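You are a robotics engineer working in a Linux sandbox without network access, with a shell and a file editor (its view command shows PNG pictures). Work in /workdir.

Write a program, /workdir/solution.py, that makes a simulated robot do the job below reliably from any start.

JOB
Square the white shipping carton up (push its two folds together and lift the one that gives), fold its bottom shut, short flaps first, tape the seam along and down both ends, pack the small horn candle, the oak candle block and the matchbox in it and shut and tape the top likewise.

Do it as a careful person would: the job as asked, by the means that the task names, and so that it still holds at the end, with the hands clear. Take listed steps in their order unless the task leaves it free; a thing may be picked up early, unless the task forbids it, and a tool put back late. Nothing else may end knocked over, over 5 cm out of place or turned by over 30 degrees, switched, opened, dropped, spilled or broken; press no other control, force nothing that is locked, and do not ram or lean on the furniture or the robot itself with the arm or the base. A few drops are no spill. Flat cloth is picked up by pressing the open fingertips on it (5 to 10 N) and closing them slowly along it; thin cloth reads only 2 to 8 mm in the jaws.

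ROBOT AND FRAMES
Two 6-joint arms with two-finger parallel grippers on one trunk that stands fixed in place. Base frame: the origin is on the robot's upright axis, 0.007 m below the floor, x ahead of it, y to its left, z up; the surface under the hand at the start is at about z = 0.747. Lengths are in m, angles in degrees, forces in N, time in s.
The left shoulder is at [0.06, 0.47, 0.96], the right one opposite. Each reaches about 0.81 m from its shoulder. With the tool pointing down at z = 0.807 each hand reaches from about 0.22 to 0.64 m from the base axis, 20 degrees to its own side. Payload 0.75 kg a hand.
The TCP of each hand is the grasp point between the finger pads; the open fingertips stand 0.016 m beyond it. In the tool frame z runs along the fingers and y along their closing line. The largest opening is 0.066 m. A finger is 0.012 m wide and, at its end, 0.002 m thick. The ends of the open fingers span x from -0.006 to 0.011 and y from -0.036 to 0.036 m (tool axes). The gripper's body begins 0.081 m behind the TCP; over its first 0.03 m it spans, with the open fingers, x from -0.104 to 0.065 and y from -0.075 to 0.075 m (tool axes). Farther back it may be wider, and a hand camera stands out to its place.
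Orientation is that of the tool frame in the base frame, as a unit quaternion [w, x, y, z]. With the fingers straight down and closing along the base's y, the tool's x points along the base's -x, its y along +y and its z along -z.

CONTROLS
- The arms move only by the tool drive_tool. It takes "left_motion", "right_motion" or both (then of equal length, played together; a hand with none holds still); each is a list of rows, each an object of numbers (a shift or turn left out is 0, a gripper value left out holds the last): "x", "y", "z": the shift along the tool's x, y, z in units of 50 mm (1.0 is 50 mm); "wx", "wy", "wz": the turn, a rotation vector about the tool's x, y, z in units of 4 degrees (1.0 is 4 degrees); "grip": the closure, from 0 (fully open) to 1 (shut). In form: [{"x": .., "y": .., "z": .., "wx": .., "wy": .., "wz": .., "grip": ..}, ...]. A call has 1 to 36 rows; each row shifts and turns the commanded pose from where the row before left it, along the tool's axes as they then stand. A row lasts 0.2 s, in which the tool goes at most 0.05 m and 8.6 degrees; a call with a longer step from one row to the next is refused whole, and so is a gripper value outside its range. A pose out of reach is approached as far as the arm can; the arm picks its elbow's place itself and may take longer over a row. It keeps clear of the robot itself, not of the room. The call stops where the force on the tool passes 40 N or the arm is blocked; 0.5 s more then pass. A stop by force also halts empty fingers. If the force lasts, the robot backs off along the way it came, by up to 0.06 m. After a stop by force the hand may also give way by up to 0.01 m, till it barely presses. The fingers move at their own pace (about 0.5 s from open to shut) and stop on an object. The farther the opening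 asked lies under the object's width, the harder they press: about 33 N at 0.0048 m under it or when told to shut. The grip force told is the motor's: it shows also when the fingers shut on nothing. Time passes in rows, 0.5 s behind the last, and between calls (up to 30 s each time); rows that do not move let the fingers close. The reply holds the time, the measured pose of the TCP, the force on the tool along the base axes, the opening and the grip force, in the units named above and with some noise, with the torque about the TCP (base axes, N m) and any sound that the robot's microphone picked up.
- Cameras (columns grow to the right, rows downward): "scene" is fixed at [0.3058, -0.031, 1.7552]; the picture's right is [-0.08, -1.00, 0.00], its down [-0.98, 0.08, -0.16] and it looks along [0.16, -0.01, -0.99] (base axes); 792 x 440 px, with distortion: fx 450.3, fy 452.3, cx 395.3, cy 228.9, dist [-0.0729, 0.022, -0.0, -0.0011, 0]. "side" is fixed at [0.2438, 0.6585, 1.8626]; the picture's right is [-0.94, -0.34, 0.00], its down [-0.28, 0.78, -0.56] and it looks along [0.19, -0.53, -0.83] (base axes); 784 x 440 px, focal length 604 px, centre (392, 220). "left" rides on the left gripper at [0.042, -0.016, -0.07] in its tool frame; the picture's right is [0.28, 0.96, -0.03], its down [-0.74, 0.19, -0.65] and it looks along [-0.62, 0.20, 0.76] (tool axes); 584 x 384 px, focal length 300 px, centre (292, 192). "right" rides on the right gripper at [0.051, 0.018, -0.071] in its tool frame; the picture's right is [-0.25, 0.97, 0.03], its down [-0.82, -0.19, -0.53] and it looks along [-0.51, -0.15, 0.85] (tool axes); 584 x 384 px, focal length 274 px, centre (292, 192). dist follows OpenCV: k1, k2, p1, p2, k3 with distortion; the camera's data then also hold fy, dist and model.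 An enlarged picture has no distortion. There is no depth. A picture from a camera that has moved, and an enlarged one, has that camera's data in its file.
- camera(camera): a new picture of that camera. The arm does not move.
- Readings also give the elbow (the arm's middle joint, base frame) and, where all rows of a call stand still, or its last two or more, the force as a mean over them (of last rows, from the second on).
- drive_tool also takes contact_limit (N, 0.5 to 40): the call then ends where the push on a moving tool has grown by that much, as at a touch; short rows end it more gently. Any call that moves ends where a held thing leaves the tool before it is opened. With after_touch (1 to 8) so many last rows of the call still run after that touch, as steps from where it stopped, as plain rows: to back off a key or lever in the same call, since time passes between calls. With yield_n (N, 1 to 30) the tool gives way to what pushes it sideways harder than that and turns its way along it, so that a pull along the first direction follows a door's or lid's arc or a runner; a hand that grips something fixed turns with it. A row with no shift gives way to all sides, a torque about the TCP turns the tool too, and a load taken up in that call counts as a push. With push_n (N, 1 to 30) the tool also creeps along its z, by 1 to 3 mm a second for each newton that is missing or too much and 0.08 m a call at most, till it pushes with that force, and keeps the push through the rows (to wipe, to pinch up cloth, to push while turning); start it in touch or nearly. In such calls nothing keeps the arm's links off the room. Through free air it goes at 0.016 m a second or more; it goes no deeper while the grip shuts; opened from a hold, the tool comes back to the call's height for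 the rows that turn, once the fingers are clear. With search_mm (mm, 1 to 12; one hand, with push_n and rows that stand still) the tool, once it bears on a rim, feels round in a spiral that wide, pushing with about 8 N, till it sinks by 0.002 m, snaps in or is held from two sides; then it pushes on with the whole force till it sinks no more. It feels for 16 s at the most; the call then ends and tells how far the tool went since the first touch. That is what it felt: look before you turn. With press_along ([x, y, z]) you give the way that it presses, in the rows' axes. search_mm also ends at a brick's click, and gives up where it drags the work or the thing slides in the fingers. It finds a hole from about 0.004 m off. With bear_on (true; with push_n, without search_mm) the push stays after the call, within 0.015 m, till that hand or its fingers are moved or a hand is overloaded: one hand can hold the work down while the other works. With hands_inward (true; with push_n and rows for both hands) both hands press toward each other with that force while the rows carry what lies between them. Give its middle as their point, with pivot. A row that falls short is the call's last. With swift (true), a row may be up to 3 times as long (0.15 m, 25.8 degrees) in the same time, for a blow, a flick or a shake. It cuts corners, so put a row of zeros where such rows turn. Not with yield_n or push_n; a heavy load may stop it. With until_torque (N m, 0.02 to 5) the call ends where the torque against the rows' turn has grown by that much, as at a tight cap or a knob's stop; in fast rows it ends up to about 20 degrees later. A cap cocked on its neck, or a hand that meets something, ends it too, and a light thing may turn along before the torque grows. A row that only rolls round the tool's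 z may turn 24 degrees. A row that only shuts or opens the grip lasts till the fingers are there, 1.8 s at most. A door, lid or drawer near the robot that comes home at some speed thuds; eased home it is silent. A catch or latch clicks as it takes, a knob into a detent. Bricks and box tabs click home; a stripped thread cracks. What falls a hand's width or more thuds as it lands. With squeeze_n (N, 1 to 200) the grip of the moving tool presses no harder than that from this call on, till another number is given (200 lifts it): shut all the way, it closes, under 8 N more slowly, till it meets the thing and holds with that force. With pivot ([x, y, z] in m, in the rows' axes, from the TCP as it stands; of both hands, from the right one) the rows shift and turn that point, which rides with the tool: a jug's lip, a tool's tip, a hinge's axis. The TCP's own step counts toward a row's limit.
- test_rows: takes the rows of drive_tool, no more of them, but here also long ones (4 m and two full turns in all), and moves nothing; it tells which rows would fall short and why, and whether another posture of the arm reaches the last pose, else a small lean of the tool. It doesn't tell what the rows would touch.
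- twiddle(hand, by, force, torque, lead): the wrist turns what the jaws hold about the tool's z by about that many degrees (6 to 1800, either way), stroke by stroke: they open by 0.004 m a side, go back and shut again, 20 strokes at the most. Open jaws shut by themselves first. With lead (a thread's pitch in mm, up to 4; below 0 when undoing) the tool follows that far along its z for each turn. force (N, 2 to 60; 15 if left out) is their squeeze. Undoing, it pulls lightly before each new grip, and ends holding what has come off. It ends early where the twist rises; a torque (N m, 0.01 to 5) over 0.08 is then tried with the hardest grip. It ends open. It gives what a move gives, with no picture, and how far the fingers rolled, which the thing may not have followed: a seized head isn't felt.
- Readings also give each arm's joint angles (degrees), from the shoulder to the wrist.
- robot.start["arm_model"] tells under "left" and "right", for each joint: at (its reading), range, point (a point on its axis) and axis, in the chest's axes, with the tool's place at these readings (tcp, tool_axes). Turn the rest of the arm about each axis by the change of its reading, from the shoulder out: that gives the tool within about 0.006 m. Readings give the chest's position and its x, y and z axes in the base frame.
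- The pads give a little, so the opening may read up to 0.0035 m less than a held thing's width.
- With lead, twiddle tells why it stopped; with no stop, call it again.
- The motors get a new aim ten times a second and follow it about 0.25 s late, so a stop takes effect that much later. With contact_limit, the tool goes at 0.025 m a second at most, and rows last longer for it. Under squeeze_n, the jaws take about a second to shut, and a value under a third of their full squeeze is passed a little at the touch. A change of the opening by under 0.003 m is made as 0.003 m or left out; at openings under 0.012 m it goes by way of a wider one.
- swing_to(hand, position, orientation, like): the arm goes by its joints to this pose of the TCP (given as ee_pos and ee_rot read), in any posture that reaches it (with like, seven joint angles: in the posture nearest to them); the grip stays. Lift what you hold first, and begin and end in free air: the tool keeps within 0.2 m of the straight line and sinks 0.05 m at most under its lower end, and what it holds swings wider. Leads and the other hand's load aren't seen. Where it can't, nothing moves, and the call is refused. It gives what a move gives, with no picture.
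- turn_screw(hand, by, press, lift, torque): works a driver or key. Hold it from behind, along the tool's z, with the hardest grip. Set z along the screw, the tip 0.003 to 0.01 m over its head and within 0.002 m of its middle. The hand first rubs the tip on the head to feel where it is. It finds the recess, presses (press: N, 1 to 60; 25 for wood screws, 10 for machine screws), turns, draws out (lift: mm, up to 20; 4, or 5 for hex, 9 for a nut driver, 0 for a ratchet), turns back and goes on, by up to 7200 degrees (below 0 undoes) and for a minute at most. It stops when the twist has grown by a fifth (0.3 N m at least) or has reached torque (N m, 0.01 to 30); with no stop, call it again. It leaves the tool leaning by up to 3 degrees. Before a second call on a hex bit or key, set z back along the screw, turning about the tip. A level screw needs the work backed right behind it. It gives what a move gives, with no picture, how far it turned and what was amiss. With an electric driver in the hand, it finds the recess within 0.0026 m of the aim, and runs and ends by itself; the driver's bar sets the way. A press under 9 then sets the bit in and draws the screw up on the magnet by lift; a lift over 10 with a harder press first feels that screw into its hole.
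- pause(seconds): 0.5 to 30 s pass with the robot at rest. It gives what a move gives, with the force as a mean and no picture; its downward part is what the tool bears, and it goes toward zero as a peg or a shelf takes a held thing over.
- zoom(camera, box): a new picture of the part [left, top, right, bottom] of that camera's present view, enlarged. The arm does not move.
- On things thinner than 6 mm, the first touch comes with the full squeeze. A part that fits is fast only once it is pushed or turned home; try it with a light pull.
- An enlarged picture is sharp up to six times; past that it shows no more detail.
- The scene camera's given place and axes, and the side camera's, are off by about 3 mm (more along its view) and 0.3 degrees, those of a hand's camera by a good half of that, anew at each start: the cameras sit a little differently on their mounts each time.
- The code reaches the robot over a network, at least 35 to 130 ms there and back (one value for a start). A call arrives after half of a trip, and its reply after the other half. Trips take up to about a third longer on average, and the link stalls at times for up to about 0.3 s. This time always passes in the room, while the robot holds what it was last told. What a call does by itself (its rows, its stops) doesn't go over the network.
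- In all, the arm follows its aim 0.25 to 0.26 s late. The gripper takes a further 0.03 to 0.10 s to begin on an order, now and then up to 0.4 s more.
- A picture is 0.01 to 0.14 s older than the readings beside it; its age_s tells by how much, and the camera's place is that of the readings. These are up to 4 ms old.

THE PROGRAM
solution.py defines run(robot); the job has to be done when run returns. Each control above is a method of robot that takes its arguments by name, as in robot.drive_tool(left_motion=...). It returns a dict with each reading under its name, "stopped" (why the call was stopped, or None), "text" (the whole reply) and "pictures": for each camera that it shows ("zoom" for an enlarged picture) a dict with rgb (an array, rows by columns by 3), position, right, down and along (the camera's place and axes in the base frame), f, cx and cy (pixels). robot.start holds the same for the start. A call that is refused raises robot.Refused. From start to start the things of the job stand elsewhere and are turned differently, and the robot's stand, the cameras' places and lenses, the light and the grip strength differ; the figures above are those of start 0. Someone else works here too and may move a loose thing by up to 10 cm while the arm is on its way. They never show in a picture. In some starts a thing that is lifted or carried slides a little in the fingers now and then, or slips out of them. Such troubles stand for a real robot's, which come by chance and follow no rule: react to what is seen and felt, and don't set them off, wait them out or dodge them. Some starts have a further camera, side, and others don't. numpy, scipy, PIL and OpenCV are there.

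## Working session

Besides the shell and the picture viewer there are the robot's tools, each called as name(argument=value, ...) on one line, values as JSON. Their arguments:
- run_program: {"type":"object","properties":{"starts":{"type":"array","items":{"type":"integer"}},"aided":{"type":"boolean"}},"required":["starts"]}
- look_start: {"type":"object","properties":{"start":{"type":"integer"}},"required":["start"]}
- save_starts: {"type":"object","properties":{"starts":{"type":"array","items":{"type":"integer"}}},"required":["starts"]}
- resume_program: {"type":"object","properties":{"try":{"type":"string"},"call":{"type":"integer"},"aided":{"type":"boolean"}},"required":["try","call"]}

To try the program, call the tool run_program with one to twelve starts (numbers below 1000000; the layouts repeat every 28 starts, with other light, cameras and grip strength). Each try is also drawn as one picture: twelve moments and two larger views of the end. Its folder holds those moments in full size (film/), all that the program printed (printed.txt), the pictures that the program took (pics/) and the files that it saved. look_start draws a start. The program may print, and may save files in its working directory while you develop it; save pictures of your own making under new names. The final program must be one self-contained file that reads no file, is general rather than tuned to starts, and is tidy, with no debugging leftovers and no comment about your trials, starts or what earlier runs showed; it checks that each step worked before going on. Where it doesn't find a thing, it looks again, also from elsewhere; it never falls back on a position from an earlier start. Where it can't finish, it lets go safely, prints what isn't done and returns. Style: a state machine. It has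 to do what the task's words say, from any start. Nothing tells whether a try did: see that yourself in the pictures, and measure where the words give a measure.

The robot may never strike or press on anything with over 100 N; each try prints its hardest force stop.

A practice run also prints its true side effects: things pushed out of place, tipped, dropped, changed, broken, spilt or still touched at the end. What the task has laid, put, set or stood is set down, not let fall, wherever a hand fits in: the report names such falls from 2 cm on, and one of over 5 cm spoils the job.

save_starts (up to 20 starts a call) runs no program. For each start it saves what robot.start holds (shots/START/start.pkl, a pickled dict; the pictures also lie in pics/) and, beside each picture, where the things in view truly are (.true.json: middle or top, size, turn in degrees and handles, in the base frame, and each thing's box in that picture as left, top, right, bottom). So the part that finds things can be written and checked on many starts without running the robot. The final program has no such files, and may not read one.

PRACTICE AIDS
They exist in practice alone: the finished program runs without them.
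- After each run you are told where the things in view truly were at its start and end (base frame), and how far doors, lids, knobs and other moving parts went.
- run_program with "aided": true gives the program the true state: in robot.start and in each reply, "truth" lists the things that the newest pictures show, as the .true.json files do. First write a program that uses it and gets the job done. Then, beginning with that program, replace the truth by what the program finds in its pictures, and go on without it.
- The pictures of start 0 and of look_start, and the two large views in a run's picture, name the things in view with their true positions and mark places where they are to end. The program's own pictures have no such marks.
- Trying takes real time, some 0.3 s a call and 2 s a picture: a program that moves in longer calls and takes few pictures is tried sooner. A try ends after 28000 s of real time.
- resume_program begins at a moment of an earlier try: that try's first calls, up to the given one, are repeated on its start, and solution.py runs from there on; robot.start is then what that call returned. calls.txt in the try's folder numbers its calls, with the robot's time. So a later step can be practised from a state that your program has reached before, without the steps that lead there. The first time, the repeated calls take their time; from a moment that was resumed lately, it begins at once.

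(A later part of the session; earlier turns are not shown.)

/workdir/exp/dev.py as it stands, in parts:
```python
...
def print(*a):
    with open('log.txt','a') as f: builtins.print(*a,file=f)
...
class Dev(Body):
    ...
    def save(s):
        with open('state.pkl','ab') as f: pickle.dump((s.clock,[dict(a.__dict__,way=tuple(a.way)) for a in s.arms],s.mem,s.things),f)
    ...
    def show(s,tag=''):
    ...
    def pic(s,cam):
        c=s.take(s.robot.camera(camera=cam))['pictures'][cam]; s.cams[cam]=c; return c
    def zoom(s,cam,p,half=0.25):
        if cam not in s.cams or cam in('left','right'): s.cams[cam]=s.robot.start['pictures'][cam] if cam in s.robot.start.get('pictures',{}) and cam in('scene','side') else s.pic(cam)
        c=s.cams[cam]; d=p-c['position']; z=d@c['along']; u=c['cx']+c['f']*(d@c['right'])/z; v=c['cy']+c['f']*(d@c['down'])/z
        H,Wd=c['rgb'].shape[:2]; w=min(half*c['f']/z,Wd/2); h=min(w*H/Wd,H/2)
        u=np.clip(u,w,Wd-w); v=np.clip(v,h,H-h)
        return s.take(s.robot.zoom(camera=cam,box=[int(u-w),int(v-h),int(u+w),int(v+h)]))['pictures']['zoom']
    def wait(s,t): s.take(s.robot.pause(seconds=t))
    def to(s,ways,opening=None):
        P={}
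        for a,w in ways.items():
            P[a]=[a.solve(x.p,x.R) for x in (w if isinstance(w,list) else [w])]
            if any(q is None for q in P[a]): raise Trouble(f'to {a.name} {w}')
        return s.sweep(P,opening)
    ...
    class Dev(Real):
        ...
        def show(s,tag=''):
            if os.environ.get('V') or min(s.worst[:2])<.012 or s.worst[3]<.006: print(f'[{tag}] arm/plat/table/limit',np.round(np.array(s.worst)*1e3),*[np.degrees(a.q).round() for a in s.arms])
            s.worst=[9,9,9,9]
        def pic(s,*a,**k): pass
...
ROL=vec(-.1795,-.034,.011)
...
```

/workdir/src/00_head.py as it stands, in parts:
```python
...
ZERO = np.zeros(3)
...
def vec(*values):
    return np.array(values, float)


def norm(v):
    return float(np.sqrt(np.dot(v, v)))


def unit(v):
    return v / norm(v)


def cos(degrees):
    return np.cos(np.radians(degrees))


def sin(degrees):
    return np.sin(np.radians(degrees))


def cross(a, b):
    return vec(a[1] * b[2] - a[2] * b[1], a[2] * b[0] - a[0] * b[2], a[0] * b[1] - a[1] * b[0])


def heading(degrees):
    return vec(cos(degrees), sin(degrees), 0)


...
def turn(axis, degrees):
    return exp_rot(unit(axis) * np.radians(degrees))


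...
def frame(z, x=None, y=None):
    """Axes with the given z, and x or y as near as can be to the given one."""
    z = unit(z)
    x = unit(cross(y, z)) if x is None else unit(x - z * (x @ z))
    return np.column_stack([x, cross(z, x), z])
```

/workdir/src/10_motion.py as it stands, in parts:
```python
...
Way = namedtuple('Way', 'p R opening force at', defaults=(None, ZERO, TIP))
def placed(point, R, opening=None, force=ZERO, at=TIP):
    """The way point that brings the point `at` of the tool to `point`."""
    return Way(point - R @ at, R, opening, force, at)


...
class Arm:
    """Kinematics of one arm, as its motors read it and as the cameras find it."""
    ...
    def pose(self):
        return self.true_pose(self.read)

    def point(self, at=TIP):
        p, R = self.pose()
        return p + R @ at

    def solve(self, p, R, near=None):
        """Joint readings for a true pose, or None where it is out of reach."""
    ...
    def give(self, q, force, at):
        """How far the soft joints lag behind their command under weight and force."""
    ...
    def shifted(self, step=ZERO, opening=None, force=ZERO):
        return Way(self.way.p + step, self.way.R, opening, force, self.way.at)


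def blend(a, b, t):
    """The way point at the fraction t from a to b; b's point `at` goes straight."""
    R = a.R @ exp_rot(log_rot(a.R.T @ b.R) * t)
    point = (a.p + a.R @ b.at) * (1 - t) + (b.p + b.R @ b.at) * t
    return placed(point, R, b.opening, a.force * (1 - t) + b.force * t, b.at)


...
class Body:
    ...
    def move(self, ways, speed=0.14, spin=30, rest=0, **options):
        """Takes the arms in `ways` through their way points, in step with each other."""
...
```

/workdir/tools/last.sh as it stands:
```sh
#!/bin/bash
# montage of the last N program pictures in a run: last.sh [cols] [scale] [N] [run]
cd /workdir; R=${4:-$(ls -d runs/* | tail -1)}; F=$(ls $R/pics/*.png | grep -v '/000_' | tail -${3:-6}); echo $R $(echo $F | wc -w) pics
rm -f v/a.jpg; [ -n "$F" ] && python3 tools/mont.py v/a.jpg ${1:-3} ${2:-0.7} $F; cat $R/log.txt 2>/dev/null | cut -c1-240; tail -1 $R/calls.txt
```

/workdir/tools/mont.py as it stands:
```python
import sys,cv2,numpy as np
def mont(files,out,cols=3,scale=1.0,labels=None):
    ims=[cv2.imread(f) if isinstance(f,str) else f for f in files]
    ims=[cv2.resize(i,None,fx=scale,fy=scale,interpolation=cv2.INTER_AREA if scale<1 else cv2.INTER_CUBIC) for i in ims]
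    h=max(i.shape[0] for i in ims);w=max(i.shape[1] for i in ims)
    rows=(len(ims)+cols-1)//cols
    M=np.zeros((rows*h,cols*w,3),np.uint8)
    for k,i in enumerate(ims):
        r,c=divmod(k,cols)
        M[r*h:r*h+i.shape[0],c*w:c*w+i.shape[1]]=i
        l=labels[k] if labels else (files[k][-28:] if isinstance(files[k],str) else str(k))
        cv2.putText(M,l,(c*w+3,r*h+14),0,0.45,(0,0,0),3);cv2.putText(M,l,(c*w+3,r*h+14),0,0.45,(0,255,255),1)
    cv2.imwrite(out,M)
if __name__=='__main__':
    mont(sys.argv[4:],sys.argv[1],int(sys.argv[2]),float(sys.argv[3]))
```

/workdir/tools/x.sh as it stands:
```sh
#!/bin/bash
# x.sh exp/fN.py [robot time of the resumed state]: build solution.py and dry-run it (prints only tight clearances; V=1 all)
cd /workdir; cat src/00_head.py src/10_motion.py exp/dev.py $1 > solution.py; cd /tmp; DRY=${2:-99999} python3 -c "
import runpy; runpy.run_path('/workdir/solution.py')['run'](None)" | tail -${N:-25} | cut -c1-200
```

View /workdir/v/a.jpg

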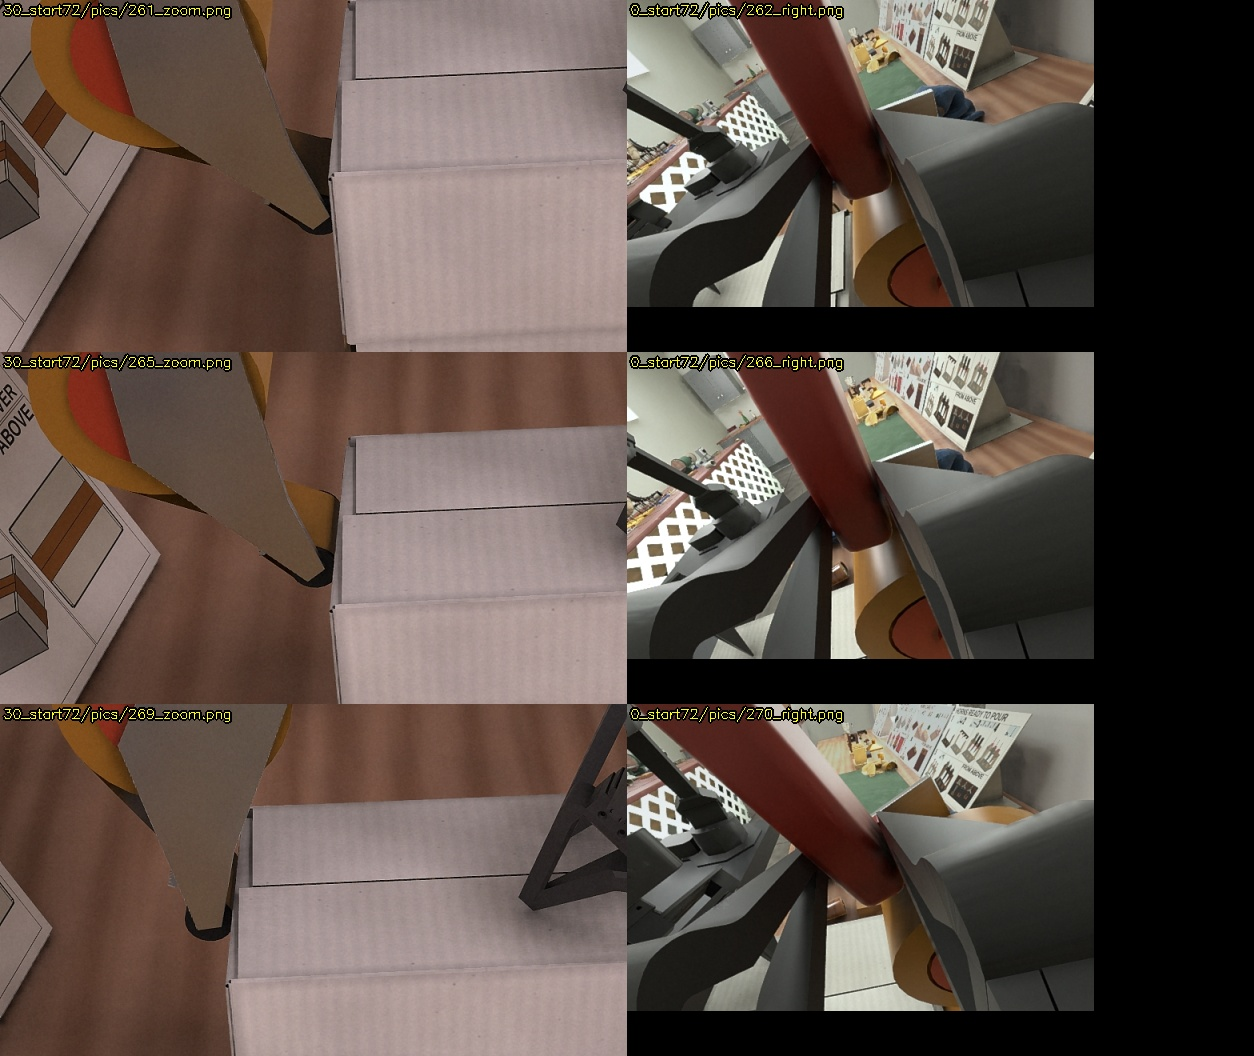

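View /workdir/v/b.jpg

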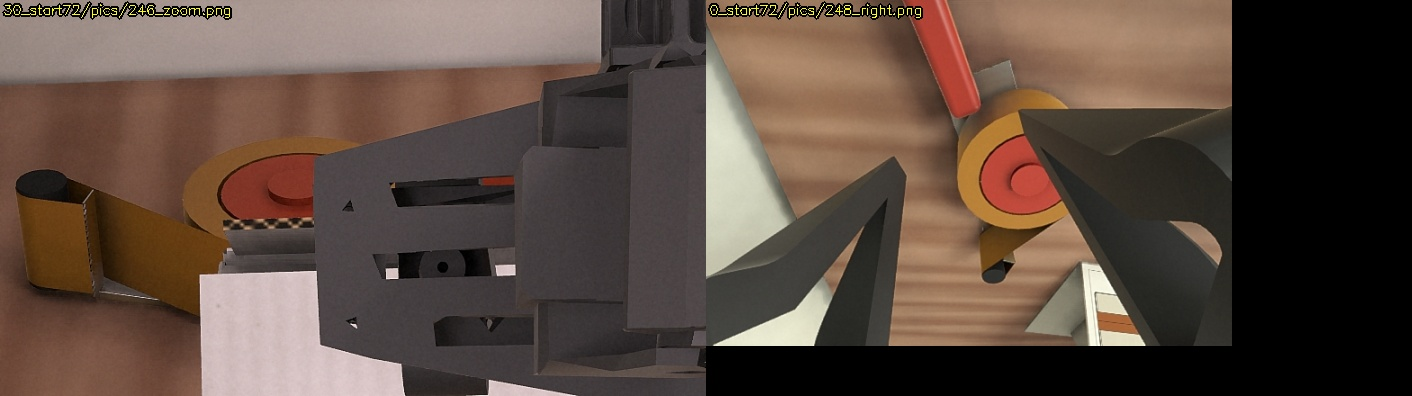

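```bash
cd /workdir && ls runs/030*/film; tail -30 runs/030*/calls.txt | tr '\n' ';'; python3 -c "
from PIL import Image
im=Image.open('runs/030_start72/film.png'); print(im.size); w,h=im.size; im.crop((0,h-460,w,h)).convert('RGB').save('v/a.jpg')"
```

```text
00_358s.png
01_379s.png
02_379s.png
03_416s.png
04_420s.png
05_420s.png
06_420s.png
07_420s.png
08_432s.png
09_456s.png
10_456s.png
11_456s.png
194 419.8 s drive_tool;195 419.9 s zoom;196 420.0 s camera;197 420.1 s camera;198 420.1 s camera;199 420.2 s camera;200 420.3 s zoom;201 424.7 s drive_tool;202 424.7 s camera;203 426.7 s drive_tool;204 427.9 s drive_tool;205 431.9 s drive_tool;206 431.9 s camera;207 437.9 s drive_tool;208 438.7 s drive_tool;209 439.4 s drive_tool;210 443.2 s drive_tool;211 444.0 s drive_tool;212 444.8 s drive_tool;213 447.3 s drive_tool;214 448.9 s drive_tool;215 449.0 s zoom;216 449.0 s camera;217 451.0 s drive_tool;218 452.2 s drive_tool;219 452.2 s zoom;220 452.3 s camera;221 455.9 s drive_tool;222 456.0 s zoom;223 456.0 s camera;(1280, 1000)
```

View /workdir/v/a.jpg

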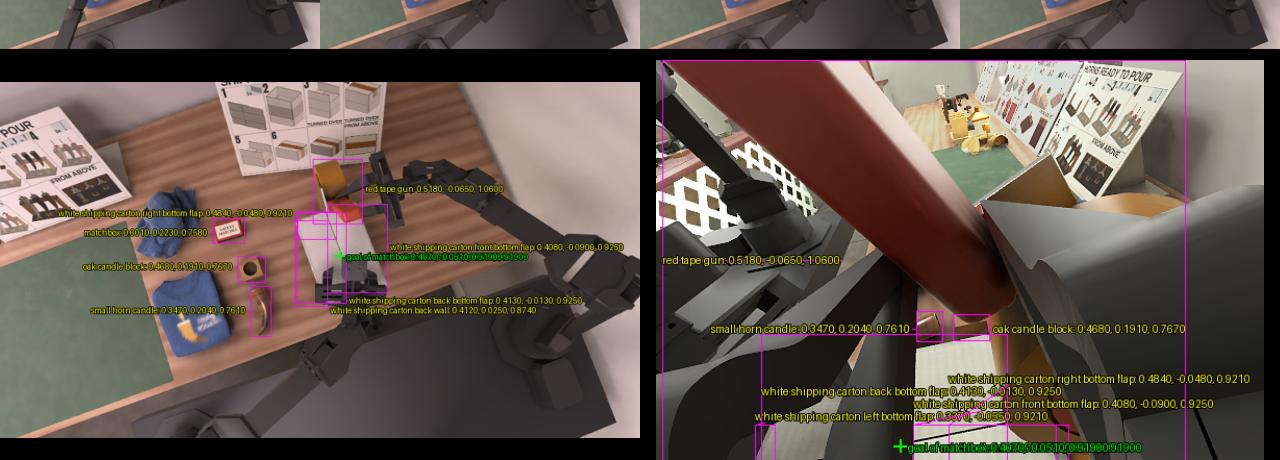

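```bash
cd /workdir && cat >> exp/dev.py <<'E'
def roller(b):
    """true roller centre (base), and in the tool frame, from truth"""
    g=b.things['red tape gun']; G=vec(*g['centre']); d=unit(vec(*g['handles'][0])-G); p,R=b.right.pose(); n=unit(-R[:,2]+d*(d@R[:,2]))
    if b.clock<0: return p+R@ROL,ROL
    k=unit(vec(-94.2,17.2)); m=cross(d,n); e1=d*k[0]-m*k[1]; r=G+e1*.1415+cross(e1,n)*.051
    return r,R.T@(r-p)
E
cat > exp/g3.py <<'E'
def main(robot):
    b=Dev(robot,resume='030'); L,Rr=b.arms; c,u=b.mem['c'],b.mem['u']; a=cross(Z,u); top=c+Z*.0545; s=-u
    def w(p,th,F=ZERO): return placed(p,frame(a,x=Z*cos(th)-s*sin(th)),force=F,at=ROL)
    def look(tag):
        b.zoom('side',top+u*.09,.11); r,t=roller(b); print(tag,b.clock,'aim',((Rr.way.p+Rr.way.R@ROL-top)*1e3).round(),'read',((Rr.point(ROL)-top)*1e3).round(),'true',((r-top)*1e3).round(),(t*1e3).round(),Rr.force.round(),Rr.width)
    E=top+u*.114; look('0')
    for h in(.012,.03,.05,.08):
        b.move({Rr:w(E+s*.035+Z*h,-10)},speed=.04); look('up')
    b.move({Rr:w(E+s*.09+Z*.08,0)},speed=.04); look('over')
E
tools/x.sh exp/g3.py >/dev/null
```

```text
(no output)
```

resume_program(try="030_start72", call=223, aided=true)

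```text
start 72: the program ran to its end; ended at 464 s after 13 calls; force stops 0; side effects: order box back bottom is still touched; order box front bottom is still touched; order gun is still touched; picture: runs/031_start72/film.png
truly, at the start (base frame, m): white shipping carton middle [0.413, -0.042, 0.749], turned -86.0 degrees; small horn candle middle [0.347, 0.204, 0.761], turned 101.0 degrees; white shipping carton inside top [0.369, -0.044, 0.826], turned -86.0 degrees; oak candle block middle [0.468, 0.191, 0.767], turned 91.0 degrees; matchbox middle [0.601, 0.223, 0.758], turned -92.0 degrees; white shipping carton left bottom flap middle [0.326, -0.012, 0.756], turned to 0.0 degrees (shut 90.0, open 0.0); white shipping carton front bottom flap middle [0.325, -0.047, 0.749], turned to 0.0 degrees (shut 90.0, open 0.0); folded blue t-shirt middle [0.407, 0.388, 0.779], turned -87.0 degrees; white shipping carton back bottom flap middle [0.334, -0.197, 0.759], turned to 0.0 degrees (shut 90.0, open 0.0); white shipping carton left wall middle [0.411, -0.007, 0.756], turned to 2.0 degrees (shut 90.0, open 0.0); folded blue t-shirt middle [0.417, 0.392, 0.758], turned -90.0 degrees; white shipping carton back wall middle [0.423, -0.191, 0.759], turned to 178.0 degrees (shut 90.0, open 0.0); white shipping carton left top flap middle [0.496, -0.001, 0.756], turned to 0.0 degrees (shut 90.0, open 0.0); white shipping carton front top flap middle [0.502, -0.036, 0.749], turned to 0.0 degrees (shut 90.0, open 0.0); white shipping carton back top flap middle [0.512, -0.185, 0.759], turned to 0.0 degrees (shut 90.0, open 0.0)
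truly, at the end (base frame, m): white shipping carton middle [0.409, -0.128, 0.874], turned 1.0 degrees; small horn candle middle [0.347, 0.204, 0.761], turned 101.0 degrees; white shipping carton inside top [0.407, -0.051, 0.919], turned 1.0 degrees; oak candle block middle [0.468, 0.191, 0.767], turned 91.0 degrees; matchbox middle [0.601, 0.223, 0.758], turned -92.0 degrees; white shipping carton left bottom flap middle [0.337, -0.055, 0.921], turned to 90.0 degrees (shut 90.0, open 0.0); white shipping carton front bottom flap middle [0.408, -0.09, 0.925], turned to 90.3 degrees (shut 90.0, open 0.0); white shipping carton back bottom flap middle [0.413, -0.013, 0.925], turned to 90.3 degrees (shut 90.0, open 0.0); red tape gun middle [0.492, -0.048, 1.134], turned -178.0 degrees; white shipping carton left wall middle [0.299, -0.054, 0.874], turned to 87.4 degrees (shut 90.0, open 0.0); white shipping carton back wall middle [0.412, 0.025, 0.874], turned to 92.6 degrees (shut 90.0, open 0.0); white shipping carton right bottom flap middle [0.484, -0.048, 0.921], turned to 90.1 degrees (shut 90.0, open 0.0); white shipping carton left top flap middle [0.298, -0.054, 0.789], turned to -1.1 degrees (shut 90.0, open 0.0); white shipping carton right wall middle [0.523, -0.049, 0.874], turned to 87.4 degrees (shut 90.0, open 0.0); white shipping carton back top flap middle [0.412, 0.024, 0.785], turned to 1.6 degrees (shut 90.0, open 0.0); white shipping carton right top flap middle [0.522, -0.049, 0.789], turned to 0.9 degrees (shut 90.0, open 0.0)
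truly, parts that move: white shipping carton left bottom flap turns from 90 (shut) to 0 (open) degrees: 0 at the start, 0 to 90 on the way, 90 at the end; white shipping carton front bottom flap turns from 90 (shut) to 0 (open) degrees: 0 at the start, 0 to 90.3 on the way, 90.3 at the end; white shipping carton back bottom flap turns from 90 (shut) to 0 (open) degrees: 0 at the start, 0 to 90.3 on the way, 90.3 at the end; white shipping carton left wall turns from 90 (shut) to 0 (open) degrees: 2 at the start, 2 to 87.4 on the way, 87.4 at the end; white shipping carton back wall turns from 90 (shut) to 0 (open) degrees: 178 at the start, 92.6 to 178 on the way, 92.6 at the end; white shipping carton left top flap turns from 90 (shut) to 0 (open) degrees: 0 at the start, -1.1 to 0 on the way, -1.1 at the end; white shipping carton front top flap turns from 90 (shut) to 0 (open) degrees: 0 at the start, 0 to 0 on the way, 0 at the end; white shipping carton back top flap turns from 90 (shut) to 0 (open) degrees: 0 at the start, 0 to 1.8 on the way, 1.6 at the end
```

```bash
cd /workdir && tools/last.sh 3 0.6 6
```

```text
runs/031_start72 6 pics
0 456.0 aim [44.  0. 12.] read [ 72. -25. -20.] true [126. -21. -18.] [-186.   19.   17.] [20.  6. -7.] 0.026
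  ! 457.8 heard: rip
up 457.8 aim [79.  0. 12.] read [88. -2. 12.] true [116.  -2.   8.] [-189.   -7.   12.] [-11.  -6.  -3.] 0.0238
up 459.1 aim [79.  0. 30.] read [83. -3. 21.] true [81. -3. 13.] [-187.  -37.   11.] [  1.   0. -10.] 0.0217
up 460.3 aim [79.  0. 50.] read [82. -3. 40.] true [83. -3. 33.] [-187.  -35.   11.] [  2.   0. -10.] 0.0217
up 461.8 aim [79.  0. 80.] read [84. -2. 71.] true [84. -3. 64.] [-187.  -35.   10.] [ 4.  1. -9.] 0.0217
over 463.8 aim [24.  0. 80.] read [30.  0. 72.] true [29. -0. 65.] [-187.  -35.   11.] [15.  8. -4.] 0.0217
236 463.9 s zoom
```

View /workdir/v/a.jpg

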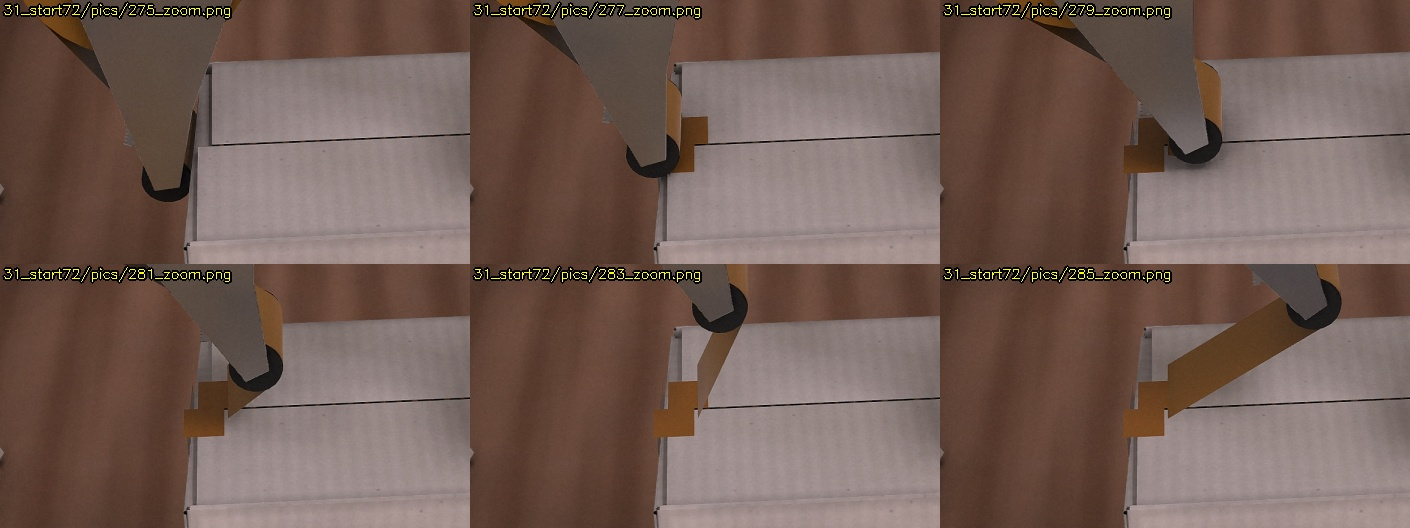

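```bash
cd /workdir
cat > tools/jerr.py <<'E'
import sys,glob,runpy,numpy as np
src=open('/workdir/src/00_head.py').read()+open('/workdir/src/10_motion.py').read()+open('/workdir/exp/dev.py').read()
G={}; exec(src,G); Arm=G['Arm']
np.set_printoptions(precision=2,suppress=True,linewidth=200)
for r in sys.argv[2:]:
  last=None
  for e in G['loadall'](glob.glob(f'/workdir/runs/{r}*/state.pkl')[0]):
    d=e[1][int(sys.argv[1])]; a=Arm(d['name']); a.lean=np.eye(3); qc=a.solve(*d['command'],d['read']); a.load=d['load']
    if last is not None and np.abs(qc-last).max()<1e-4: continue
    last=qc
    print(e[0],'dir',d['direction'].round().astype(int),'read-cmd-give',np.degrees(d['read']-qc-a.give(d['read'],np.zeros(3),G['TIP'])),'bias',np.degrees(d['bias']).round(1),'F',np.linalg.norm(d['way'][3]).round())
E
python3 tools/jerr.py 1 030 031
```

```text
419.9 dir [-1 -1  1 -1  1 -1] read-cmd-give [ 0.35  1.03 -1.09  0.1  -0.01  0.35] bias [ 0.  -0.1 -0.2 -0.2  0.2  0.4] F 0.0
424.7 dir [-1  1  1 -1 -1  1] read-cmd-give [ 0.32 -0.13 -0.92 -0.19  0.3  -0.04] bias [ 0.  -0.1 -0.2 -0.2  0.2  0.4] F 0.0
426.7 dir [-1  1  1 -1 -1  1] read-cmd-give [ 0.28 -0.5  -0.45 -0.14  0.13  0.03] bias [ 0.  -0.1 -0.2 -0.2  0.2  0.4] F 0.0
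431.9 dir [ 0 -1 -1  0  1  1] read-cmd-give [-0.03  0.88  0.06  0.17  0.33 -0.44] bias [ 0.  -0.1 -0.2 -0.2  0.2  0.4] F 0.0
437.9 dir [ 1  1 -1 -1 -1  1] read-cmd-give [-0.22 -1.6   1.89  0.61  0.24 -0.86] bias [ 0.  -0.1 -0.2 -0.2  0.2  0.4] F 0.0
438.7 dir [ 1  1 -1 -1 -1  1] read-cmd-give [-0.24 -1.67  2.12  1.01  0.13 -1.25] bias [-0.  -0.9  0.7  0.4  0.2 -0.4] F 0.0
439.4 dir [ 1  1 -1 -1 -1  1] read-cmd-give [-0.26 -1.16  0.92  0.85  0.12 -0.43] bias [-0.  -1.1  1.1  0.8  0.1 -0.9] F 0.0
448.9 dir [ 1 -1  1  1 -1  1] read-cmd-give [-1.26  1.07 -0.66 -0.11 -0.18 -0.9 ] bias [-0.  -1.1  1.1  0.8  0.1 -0.9] F 3.0
451.0 dir [ 1 -1 -1 -1 -1  1] read-cmd-give [-1.15  1.83 -0.68  0.15  0.23 -0.47] bias [-0.  -1.1  1.1  0.8  0.1 -0.9] F 3.0
452.2 dir [ 1 -1  1  1 -1 -1] read-cmd-give [-0.68  1.37 -1.19  0.2  -0.07 -0.43] bias [-0.  -1.1  1.1  0.8  0.1 -0.9] F 8.0
455.9 dir [ 1 -1  1  1 -1 -1] read-cmd-give [-2.74  1.27 -1.24 -0.43 -0.6  -1.17] bias [-0.  -1.1  1.1  0.8  0.1 -0.9] F 10.0
456.0 dir [ 1 -1  1  1 -1 -1] read-cmd-give [-2.75  1.25 -1.24 -0.43 -0.59 -1.27] bias [-0.  -1.1  1.1  0.8  0.1 -0.9] F 10.0
457.8 dir [-1  1 -1 -1  1  1] read-cmd-give [-0.28 -0.82 -0.11  0.39 -0.31 -0.42] bias [-0.  -1.1  1.1  0.8  0.1 -0.9] F 0.0
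459.1 dir [-1 -1 -1 -1 -1  1] read-cmd-give [-0.28  1.15  0.05  0.18  0.22  0.31] bias [-0.  -1.1  1.1  0.8  0.1 -0.9] F 0.0
460.3 dir [-1 -1 -1 -1 -1  1] read-cmd-give [-0.3   1.    0.39  0.23  0.33  0.14] bias [-0.  -1.1  1.1  0.8  0.1 -0.9] F 0.0
461.8 dir [-1 -1 -1 -1 -1  1] read-cmd-give [-0.34  1.26 -0.2   0.18  0.4   0.49] bias [-0.  -1.1  1.1  0.8  0.1 -0.9] F 0.0
463.8 dir [ 1 -1  1  1 -1  1] read-cmd-give [-0.47  1.33 -1.05 -0.06  0.25 -0.  ] bias [-0.  -1.1  1.1  0.8  0.1 -0.9] F 0.0
```

```bash
cd /workdir && cat > exp/g4.py <<'E'
def main(robot):
    b=Dev(robot,resume='031'); L,Rr=b.arms; c,u=b.mem['c'],b.mem['u']; a=cross(Z,u); top=c+Z*.0535; s=-u
    Rr.bias*=0; Rr.dead_band=np.radians([.26,1.1,.6,.15,.05,.3]); ROL[0]=-.187
    def w(p,th,F=ZERO): return placed(p,frame(a,x=Z*cos(th)-s*sin(th)),force=F,at=ROL)
    def look(tag,at=0,half=.17,cam='side'):
        b.zoom(cam,top+u*at,half); r,t=roller(b); print(tag,b.clock,'aim',((Rr.way.p+Rr.way.R@ROL-top)*1e3).round(),'read',((Rr.point(ROL)-top)*1e3).round(),'true',((r-top)*1e3).round(),(t*1e3).round(),Rr.force.round(),Rr.width,[b.things[n+' bottom flap']['now'] for n in('front','back')],b.things['c']['centre'])
        if b.clock<0: b.show(tag)
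    P=lambda x,h=0: top+u*x+Z*(.012+h)
    b.move({Rr:[w(P(.09,.03),0),w(P(.09),0),w(P(.08),0,-Z*6)]},speed=.05)
    b.move({Rr:w(P(.02),0,-Z*6+s*3)},speed=.04); look('half')
    b.move({L:L.shifted(Z*.06)},speed=.05); b.move({Rr:w(P(.01,.04),0)},speed=.05); look('both off')
    TL=vec(.011,0,.016); RL=frame(-Z*cos(55)-a*sin(55),x=-Z); PL=top+a*.052
    b.to({L:placed(PL+Z*.05,RL,at=TL)}); b.move({L:[placed(PL,RL,at=TL),placed(PL,RL,at=TL,force=-Z*18)]},speed=.05)
    b.move({Rr:[w(P(.02),-10),w(P(.01),-10,-Z*3)]},speed=.05)
    b.move({Rr:w(P(-.11),-70,-Z*3+s*2)},speed=.06); look('end')
    E=top+s*.114
    b.move({Rr:[w(E+(s*sin(k)+Z*cos(k))*.012,-72,-(s*sin(k)*4+Z*cos(k)*3)) for k in(30,60,90)]},speed=.03); look('edge',-.1,.1)
    b.move({Rr:w(E+s*.012-Z*.055,-72,u*4-Z*2)},speed=.04); look('down',-.1,.1)
    b.move({Rr:w(E+s*.012-Z*.055,-50,u*2)},speed=.06); look('-50',-.1,.1)
    b.move({Rr:w(E+s*.035-Z*.07,-40)},speed=.06); look('-40',-.1,.1)
    b.move({Rr:w(E+s*.06-Z*.09,-40)},speed=.06); look('away',-.1,.1); look('scene',0,.25,'scene')
E
V=1 tools/x.sh exp/g4.py | grep -v aim
```

```text
[half] arm/plat/table/limit [ 34. 169. 183.  32.] [ 69.  35.  69. -40.  54.  67.] [28. 22. 85. 98. 64. 71.]
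[both off] arm/plat/table/limit [ 24. 177. 188.  32.] [ 69.  33.  61. -36.  62.  60.] [29. 19. 83. 95. 62. 77.]
[end] arm/plat/table/limit [ -6. 129. 183.  15.] [ 41.  28.  89.  64.  43. -91.] [ 71.  -5. 145. 155.  53. -55.]
[edge] arm/plat/table/limit [ 76. 111. 171.   8.] [ 41.  28.  89.  64.  43. -91.] [ 76.  -2. 147. 162.  56. -62.]
[down] arm/plat/table/limit [ 89.  56. 116.   6.] [ 41.  28.  89.  64.  43. -91.] [ 76.  12. 148. 164.  71. -67.]
[-50] arm/plat/table/limit [ 92.  67. 116.   8.] [ 41.  28.  89.  64.  43. -91.] [ 65.   0. 144. 149.  58. -33.]
[-40] arm/plat/table/limit [ 91.  83. 104.  22.] [ 41.  28.  89.  64.  43. -91.] [ 64.  -0. 143. 147.  57. -22.]
[away] arm/plat/table/limit [98. 53. 84. 15.] [ 41.  28.  89.  64.  43. -91.] [ 70.   3. 146. 155.  61. -28.]
[scene] arm/plat/table/limit [9000. 9000. 9000. 9000.] [ 41.  28.  89.  64.  43. -91.] [ 70.   3. 146. 155.  61. -28.]
```

```bash
cd /workdir && sed -i 's/b.to({L:placed(PL+Z\*.05,RL,at=TL)})/b.to({L:[L.shifted(a*.12),placed(PL+Z*.05+a*.05,RL,at=TL),placed(PL+Z*.03,RL,at=TL)]})/' exp/g4.py && tools/x.sh exp/g4.py | grep -v aim
```

```text
(no output)
```

resume_program(try="031_start72", call=236, aided=true)

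```text
start 72: the program ran to its end; ended at 496 s after 24 calls; force stops 0; side effects: order box back bottom is still touched; order gun is still touched; picture: runs/032_start72/film.png
truly, at the start (base frame, m): white shipping carton middle [0.413, -0.042, 0.749], turned -86.0 degrees; small horn candle middle [0.347, 0.204, 0.761], turned 101.0 degrees; white shipping carton inside top [0.369, -0.044, 0.826], turned -86.0 degrees; oak candle block middle [0.468, 0.191, 0.767], turned 91.0 degrees; matchbox middle [0.601, 0.223, 0.758], turned -92.0 degrees; white shipping carton left bottom flap middle [0.326, -0.012, 0.756], turned to 0.0 degrees (shut 90.0, open 0.0); white shipping carton front bottom flap middle [0.325, -0.047, 0.749], turned to 0.0 degrees (shut 90.0, open 0.0); folded blue t-shirt middle [0.407, 0.388, 0.779], turned -87.0 degrees; white shipping carton back bottom flap middle [0.334, -0.197, 0.759], turned to 0.0 degrees (shut 90.0, open 0.0); white shipping carton left wall middle [0.411, -0.007, 0.756], turned to 2.0 degrees (shut 90.0, open 0.0); folded blue t-shirt middle [0.417, 0.392, 0.758], turned -90.0 degrees; white shipping carton back wall middle [0.423, -0.191, 0.759], turned to 178.0 degrees (shut 90.0, open 0.0); white shipping carton left top flap middle [0.496, -0.001, 0.756], turned to 0.0 degrees (shut 90.0, open 0.0); white shipping carton front top flap middle [0.502, -0.036, 0.749], turned to 0.0 degrees (shut 90.0, open 0.0); white shipping carton back top flap middle [0.512, -0.185, 0.759], turned to 0.0 degrees (shut 90.0, open 0.0)
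truly, at the end (base frame, m): white shipping carton middle [0.409, -0.125, 0.874], turned 1.0 degrees; small horn candle middle [0.347, 0.204, 0.761], turned 101.0 degrees; white shipping carton inside top [0.407, -0.049, 0.919], turned 1.0 degrees; oak candle block middle [0.468, 0.191, 0.767], turned 91.0 degrees; matchbox middle [0.601, 0.223, 0.758], turned -92.0 degrees; white shipping carton back bottom flap middle [0.413, -0.01, 0.925], turned to 90.3 degrees (shut 90.0, open 0.0); white shipping carton back wall middle [0.412, 0.028, 0.874], turned to 92.6 degrees (shut 90.0, open 0.0); red tape gun middle [0.182, -0.052, 0.972], turned 0.0 degrees; white shipping carton left bottom flap middle [0.337, -0.052, 0.921], turned to 90.0 degrees (shut 90.0, open 0.0); white shipping carton right bottom flap middle [0.484, -0.046, 0.921], turned to 90.1 degrees (shut 90.0, open 0.0); white shipping carton front bottom flap middle [0.408, -0.087, 0.925], turned to 90.3 degrees (shut 90.0, open 0.0); white shipping carton left wall middle [0.299, -0.051, 0.874], turned to 87.4 degrees (shut 90.0, open 0.0); white shipping carton right wall middle [0.522, -0.046, 0.874], turned to 87.4 degrees (shut 90.0, open 0.0); white shipping carton back top flap middle [0.412, 0.027, 0.785], turned to 1.5 degrees (shut 90.0, open 0.0); white shipping carton left top flap middle [0.298, -0.051, 0.789], turned to -1.1 degrees (shut 90.0, open 0.0); white shipping carton right top flap middle [0.522, -0.047, 0.789], turned to 0.9 degrees (shut 90.0, open 0.0)
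truly, parts that move: white shipping carton left bottom flap turns from 90 (shut) to 0 (open) degrees: 0 at the start, 0 to 90 on the way, 90 at the end; white shipping carton front bottom flap turns from 90 (shut) to 0 (open) degrees: 0 at the start, 0 to 90.3 on the way, 90.3 at the end; white shipping carton back bottom flap turns from 90 (shut) to 0 (open) degrees: 0 at the start, 0 to 90.3 on the way, 90.3 at the end; white shipping carton left wall turns from 90 (shut) to 0 (open) degrees: 2 at the start, 2 to 87.4 on the way, 87.4 at the end; white shipping carton back wall turns from 90 (shut) to 0 (open) degrees: 178 at the start, 92.6 to 178 on the way, 92.6 at the end; white shipping carton left top flap turns from 90 (shut) to 0 (open) degrees: 0 at the start, -1.1 to 0 on the way, -1.1 at the end; white shipping carton front top flap turns from 90 (shut) to 0 (open) degrees: 0 at the start, 0 to 0 on the way, 0 at the end; white shipping carton back top flap turns from 90 (shut) to 0 (open) degrees: 0 at the start, 0 to 4 on the way, 1.5 at the end
```

```bash
cd /workdir && tools/last.sh 3 0.6 9
```

```text
runs/032_start72 9 pics
  ! 467.1 heard: rip
  ! 469.3 heard: rip, rip
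half 469.3 aim [20.  0. 12.] read [10.  3. 11.] true [ 8.  3. 10.] [-188.  -36.   11.] [12.  6. -1.] 0.0217 [90.3, 90.3] [0.409, -0.128, 0.874]
both off 472.8 aim [10.  0. 52.] read [ 8.  3. 54.] true [ 6.  3. 55.] [-187.  -36.   11.] [ 4.  3. -9.] 0.0217 [90.3, 90.3] [0.409, -0.125, 0.874]
  ! 487.4 heard: snap, rip
end 487.4 aim [-110.    0.   12.] read [-121.    3.    1.] true [-121.    4.    3.] [-187.  -32.   12.] [-0.  0.  3.] 0.0217 [90.3, 90.3] [0.409, -0.125, 0.874]
edge 489.0 aim [-126.    0.    0.] read [-120.   -2.    1.] true [-121.   -3.    3.] [-186.  -33.   10.] [-0.  0.  4.] 0.0217 [90.3, 90.3] [0.409, -0.125, 0.874]
  ! 491.1 heard: rip
down 491.1 aim [-126.    0.  -55.] read [-124.   -7.  -66.] true [-126.   -9.  -69.] [-186.  -37.    9.] [-3.  2.  2.] 0.0217 [90.3, 90.3] [0.409, -0.125, 0.874]
-50 493.0 aim [-126.    0.  -55.] read [-123.    0.  -50.] true [-127.   -1.  -52.] [-186.  -39.    9.] [ -1.   1. -14.] 0.0217 [90.3, 90.3] [0.409, -0.125, 0.874]
-40 494.2 aim [-149.    0.  -70.] read [-149.    1.  -65.] true [-151.    1.  -67.] [-187.  -37.   11.] [ -2.   0. -11.] 0.0217 [90.3, 90.3] [0.409, -0.125, 0.874]
  ! 495.5 heard: snap
away 495.5 aim [-174.    0.  -90.] read [-176.   -3.  -96.] true [-179.   -5.  -98.] [-187.  -37.   10.] [1. 1. 3.] 0.0217 [90.3, 90.3] [0.409, -0.125, 0.874]
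scene 495.5 aim [-174.    0.  -90.] read [-176.   -3.  -96.] true [-179.   -5.  -98.] [-187.  -37.   10.] [1. 1. 3.] 0.0217 [90.3, 90.3] [0.409, -0.125, 0.874]
260 495.6 s zoom
```

View /workdir/v/a.jpg

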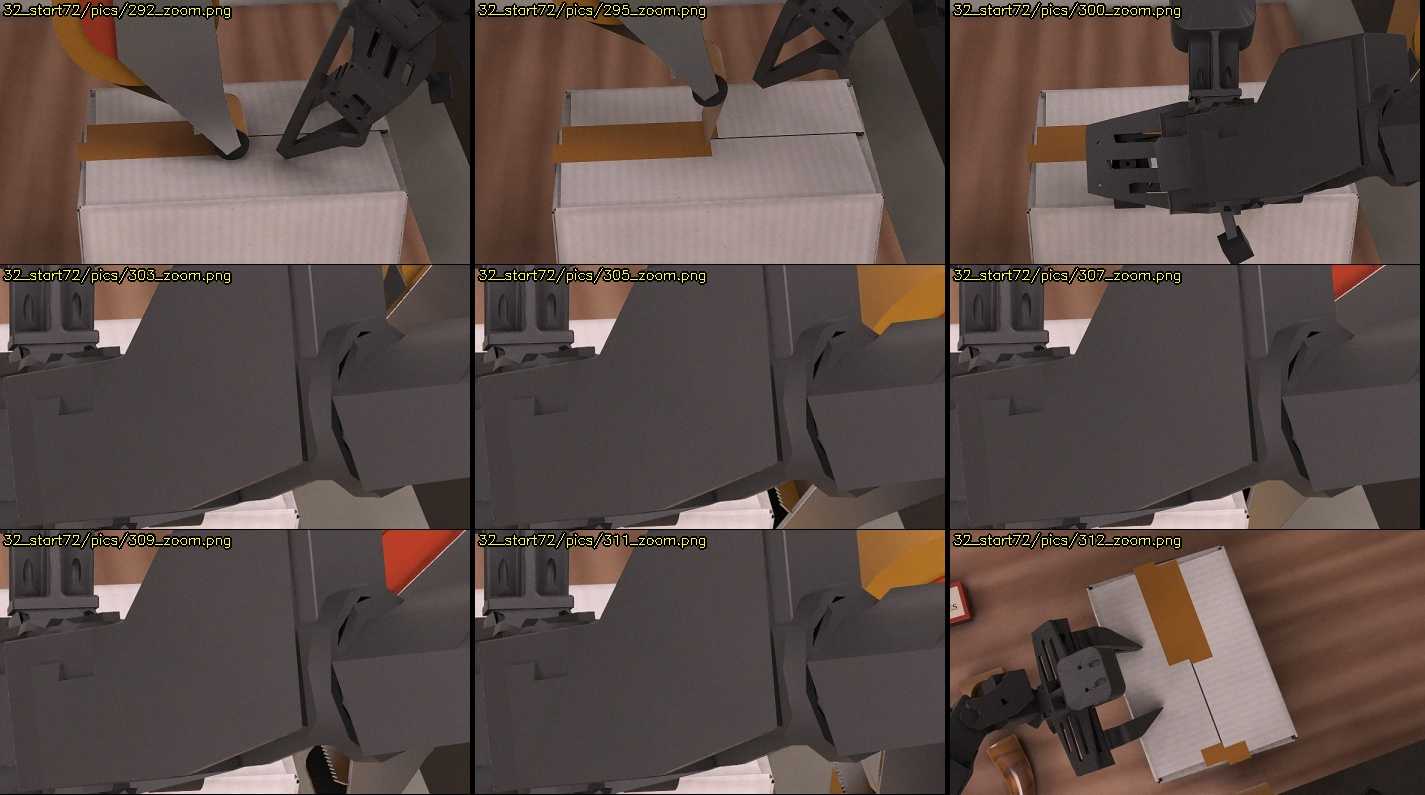

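```bash
cd /workdir
cat > exp/g5.py <<'E'
def camlook(b,arm,eye,target,xdir):
    c=b.cams.get(arm.name) or b.pic(arm.name)
    if c is None: off,al=vec(.045,0,-.07),unit(vec(-.6,0,.8))
    else:
        if 'cam'+arm.name not in b.mem: p,R=arm.read_pose; b.mem['cam'+arm.name]=R.T@(c['position']-p),R.T@c['along']
        off,al=b.mem['cam'+arm.name]
    R=frame(target-eye,x=xdir)@frame(al,x=X).T; return Way(eye-R@off,R)
def main(robot):
    b=Dev(robot,resume='032'); L,Rr=b.arms; c,u=b.mem['c'],b.mem['u']; a=cross(Z,u); top=c+Z*.0535; s=-u; L.bias*=0
    def w(p,th,F=ZERO): return placed(p,frame(a,x=Z*cos(th)-s*sin(th)),force=F,at=ROL)
    b.move({L:L.shifted(Z*.06+a*.08)}); b.move({Rr:[w(top+s*.16+Z*.06,-40),w(top+Z*.1-a*.12,-20)]})
    b.to({L:Way(vec(.23,.04,.90),frame(heading(-50)-Z*.9,x=-Z))}); b.pic('left'); b.show('near')
    b.to({L:[Way(vec(.4,.12,1.),frame(heading(-70)-Z*.9,x=-Z)),Way(vec(.58,.06,.88),frame(heading(-85)-Z*.35,x=X))]}); b.pic('left'); b.show('far')
    b.to({L:Way(vec(.45,.25,1.0),frame(-Z,y=Y))})
    g=np.random.default_rng(1); D=[]
    def rec(k):
        if b.clock>0: D.append((k,[(dict(h.__dict__,way=None),b.reply[h.name+'_ft_torque'],b.reply[h.name+'_joint angles']) for h in b.arms])); pickle.dump(D,open('fric.pkl','wb'))
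    for x,y,th,pl,tl in((.1,-.03,0,(.52,.22,.9),0),(.03,0,-10,(.4,.2,.88),10),(-.04,0,-40,(.42,.16,.95),55),(-.11,-.03,-60,(.33,.3,1.0),30),(.1,-.15,20,(.5,.15,.92),50)):
        RL=frame(-Z*cos(tl)-Y*sin(tl),x=Y-X*.8)
        b.move({L:Way(vec(*pl),RL),Rr:w(top+u*x+a*y+Z*.07,th)}); rec('move'); b.wait(1.5); rec('wait')
        for i in range(9):
            d=g.uniform(-.02,.02,(2,3)); r=g.uniform(-6,6,2); A=L.way,Rr.way; B=Way(vec(*pl)+d[0],turn(g.normal(size=3),r[0])@RL),w(top+u*x+a*y+Z*.07+d[1],th+r[1])
            for t in(.15,.55,1): b.move({L:blend(A[0],B[0],t),Rr:blend(A[1],B[1],t)},speed=[.04,.1][i%2]); rec('move')
        b.show('zone')
E
V=1 tools/x.sh exp/g5.py
```

```text
[near] arm/plat/table/limit [120.  53.  84.  17.] [ 77.  11. 125. -91.  20. 108.] [ 17.  -4. 105.  92.  74.  59.]
[far] arm/plat/table/limit [200.  75.  86.   9.] [ 25.  56.  59.  80.  56. 162.] [ 17.  -4. 105.  92.  74.  59.]
[zone] arm/plat/table/limit [166. 252.  92.  12.] [ 31.  39.  61.  -5.  83. -19.] [21. 30. 66. 91. 69. 82.]
[zone] arm/plat/table/limit [117. 180. 100.  33.] [ 32.  22.  94.  12.  64. -24.] [29. 16. 82. 93. 62. 70.]
[zone] arm/plat/table/limit [143. 215. 127.  46.] [ 22.  18. 108.  65.  54. -54.] [ 43. -11. 117. 103.  50.  34.]
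[zone] arm/plat/table/limit [210. 179. 163.  29.] [ 15.  -9. 122.  34.  64. -42.] [ 64. -19. 140. 134.  40. -24.]
[zone] arm/plat/table/limit [276. 207. 122.  17.] [ 25.  29.  91.  57.  53. -45.] [  6.  43.  41.  88.  84. 117.]
```

resume_program(try="032_start72", call=260)

```text
start 72: the program ran to its end; ended at 672 s after 154 calls; force stops 0; side effects: order gun is still touched; picture: runs/033_start72/film.png
truly, at the start (base frame, m): white shipping carton middle [0.413, -0.042, 0.749], turned -86.0 degrees; small horn candle middle [0.347, 0.204, 0.761], turned 101.0 degrees; white shipping carton inside top [0.369, -0.044, 0.826], turned -86.0 degrees; oak candle block middle [0.468, 0.191, 0.767], turned 91.0 degrees; matchbox middle [0.601, 0.223, 0.758], turned -92.0 degrees; white shipping carton left bottom flap middle [0.326, -0.012, 0.756], turned to 0.0 degrees (shut 90.0, open 0.0); white shipping carton front bottom flap middle [0.325, -0.047, 0.749], turned to 0.0 degrees (shut 90.0, open 0.0); folded blue t-shirt middle [0.407, 0.388, 0.779], turned -87.0 degrees; white shipping carton back bottom flap middle [0.334, -0.197, 0.759], turned to 0.0 degrees (shut 90.0, open 0.0); white shipping carton left wall middle [0.411, -0.007, 0.756], turned to 2.0 degrees (shut 90.0, open 0.0); folded blue t-shirt middle [0.417, 0.392, 0.758], turned -90.0 degrees; white shipping carton back wall middle [0.423, -0.191, 0.759], turned to 178.0 degrees (shut 90.0, open 0.0); white shipping carton left top flap middle [0.496, -0.001, 0.756], turned to 0.0 degrees (shut 90.0, open 0.0); white shipping carton front top flap middle [0.502, -0.036, 0.749], turned to 0.0 degrees (shut 90.0, open 0.0); white shipping carton back top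 flap middle [0.512, -0.185, 0.759], turned to 0.0 degrees (shut 90.0, open 0.0)
truly, at the end (base frame, m): white shipping carton middle [0.409, -0.126, 0.874], turned 0.0 degrees; small horn candle middle [0.347, 0.204, 0.761], turned 101.0 degrees; white shipping carton inside top [0.408, -0.049, 0.919], turned 0.0 degrees; oak candle block middle [0.468, 0.191, 0.767], turned 91.0 degrees; matchbox middle [0.601, 0.223, 0.758], turned -92.0 degrees; red tape gun middle [0.605, -0.205, 1.114], turned 178.0 degrees; white shipping carton back wall middle [0.415, 0.028, 0.874], turned to 92.6 degrees (shut 90.0, open 0.0); white shipping carton back bottom flap middle [0.415, -0.011, 0.925], turned to 90.3 degrees (shut 90.0, open 0.0); white shipping carton back top flap middle [0.415, 0.027, 0.785], turned to 1.3 degrees (shut 90.0, open 0.0); white shipping carton right bottom flap middle [0.485, -0.047, 0.921], turned to 90.1 degrees (shut 90.0, open 0.0); white shipping carton right wall middle [0.524, -0.048, 0.874], turned to 87.4 degrees (shut 90.0, open 0.0); white shipping carton right top flap middle [0.523, -0.049, 0.789], turned to 0.9 degrees (shut 90.0, open 0.0); white shipping carton left bottom flap middle [0.338, -0.051, 0.921], turned to 90.0 degrees (shut 90.0, open 0.0); white shipping carton front bottom flap middle [0.409, -0.088, 0.925], turned to 90.3 degrees (shut 90.0, open 0.0); white shipping carton left wall middle [0.3, -0.05, 0.874], turned to 87.4 degrees (shut 90.0, open 0.0); white shipping carton left top flap middle [0.299, -0.05, 0.789], turned to -1.1 degrees (shut 90.0, open 0.0)
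truly, parts that move: white shipping carton left bottom flap turns from 90 (shut) to 0 (open) degrees: 0 at the start, 0 to 90 on the way, 90 at the end; white shipping carton front bottom flap turns from 90 (shut) to 0 (open) degrees: 0 at the start, 0 to 90.3 on the way, 90.3 at the end; white shipping carton back bottom flap turns from 90 (shut) to 0 (open) degrees: 0 at the start, 0 to 90.3 on the way, 90.3 at the end; white shipping carton left wall turns from 90 (shut) to 0 (open) degrees: 2 at the start, 2 to 87.4 on the way, 87.4 at the end; white shipping carton back wall turns from 90 (shut) to 0 (open) degrees: 178 at the start, 92.6 to 178 on the way, 92.6 at the end; white shipping carton left top flap turns from 90 (shut) to 0 (open) degrees: 0 at the start, -1.1 to 0 on the way, -1.1 at the end; white shipping carton front top flap turns from 90 (shut) to 0 (open) degrees: 0 at the start, 0 to 0 on the way, 0 at the end; white shipping carton back top flap turns from 90 (shut) to 0 (open) degrees: 0 at the start, 0 to 4 on the way, 1.3 at the end
```

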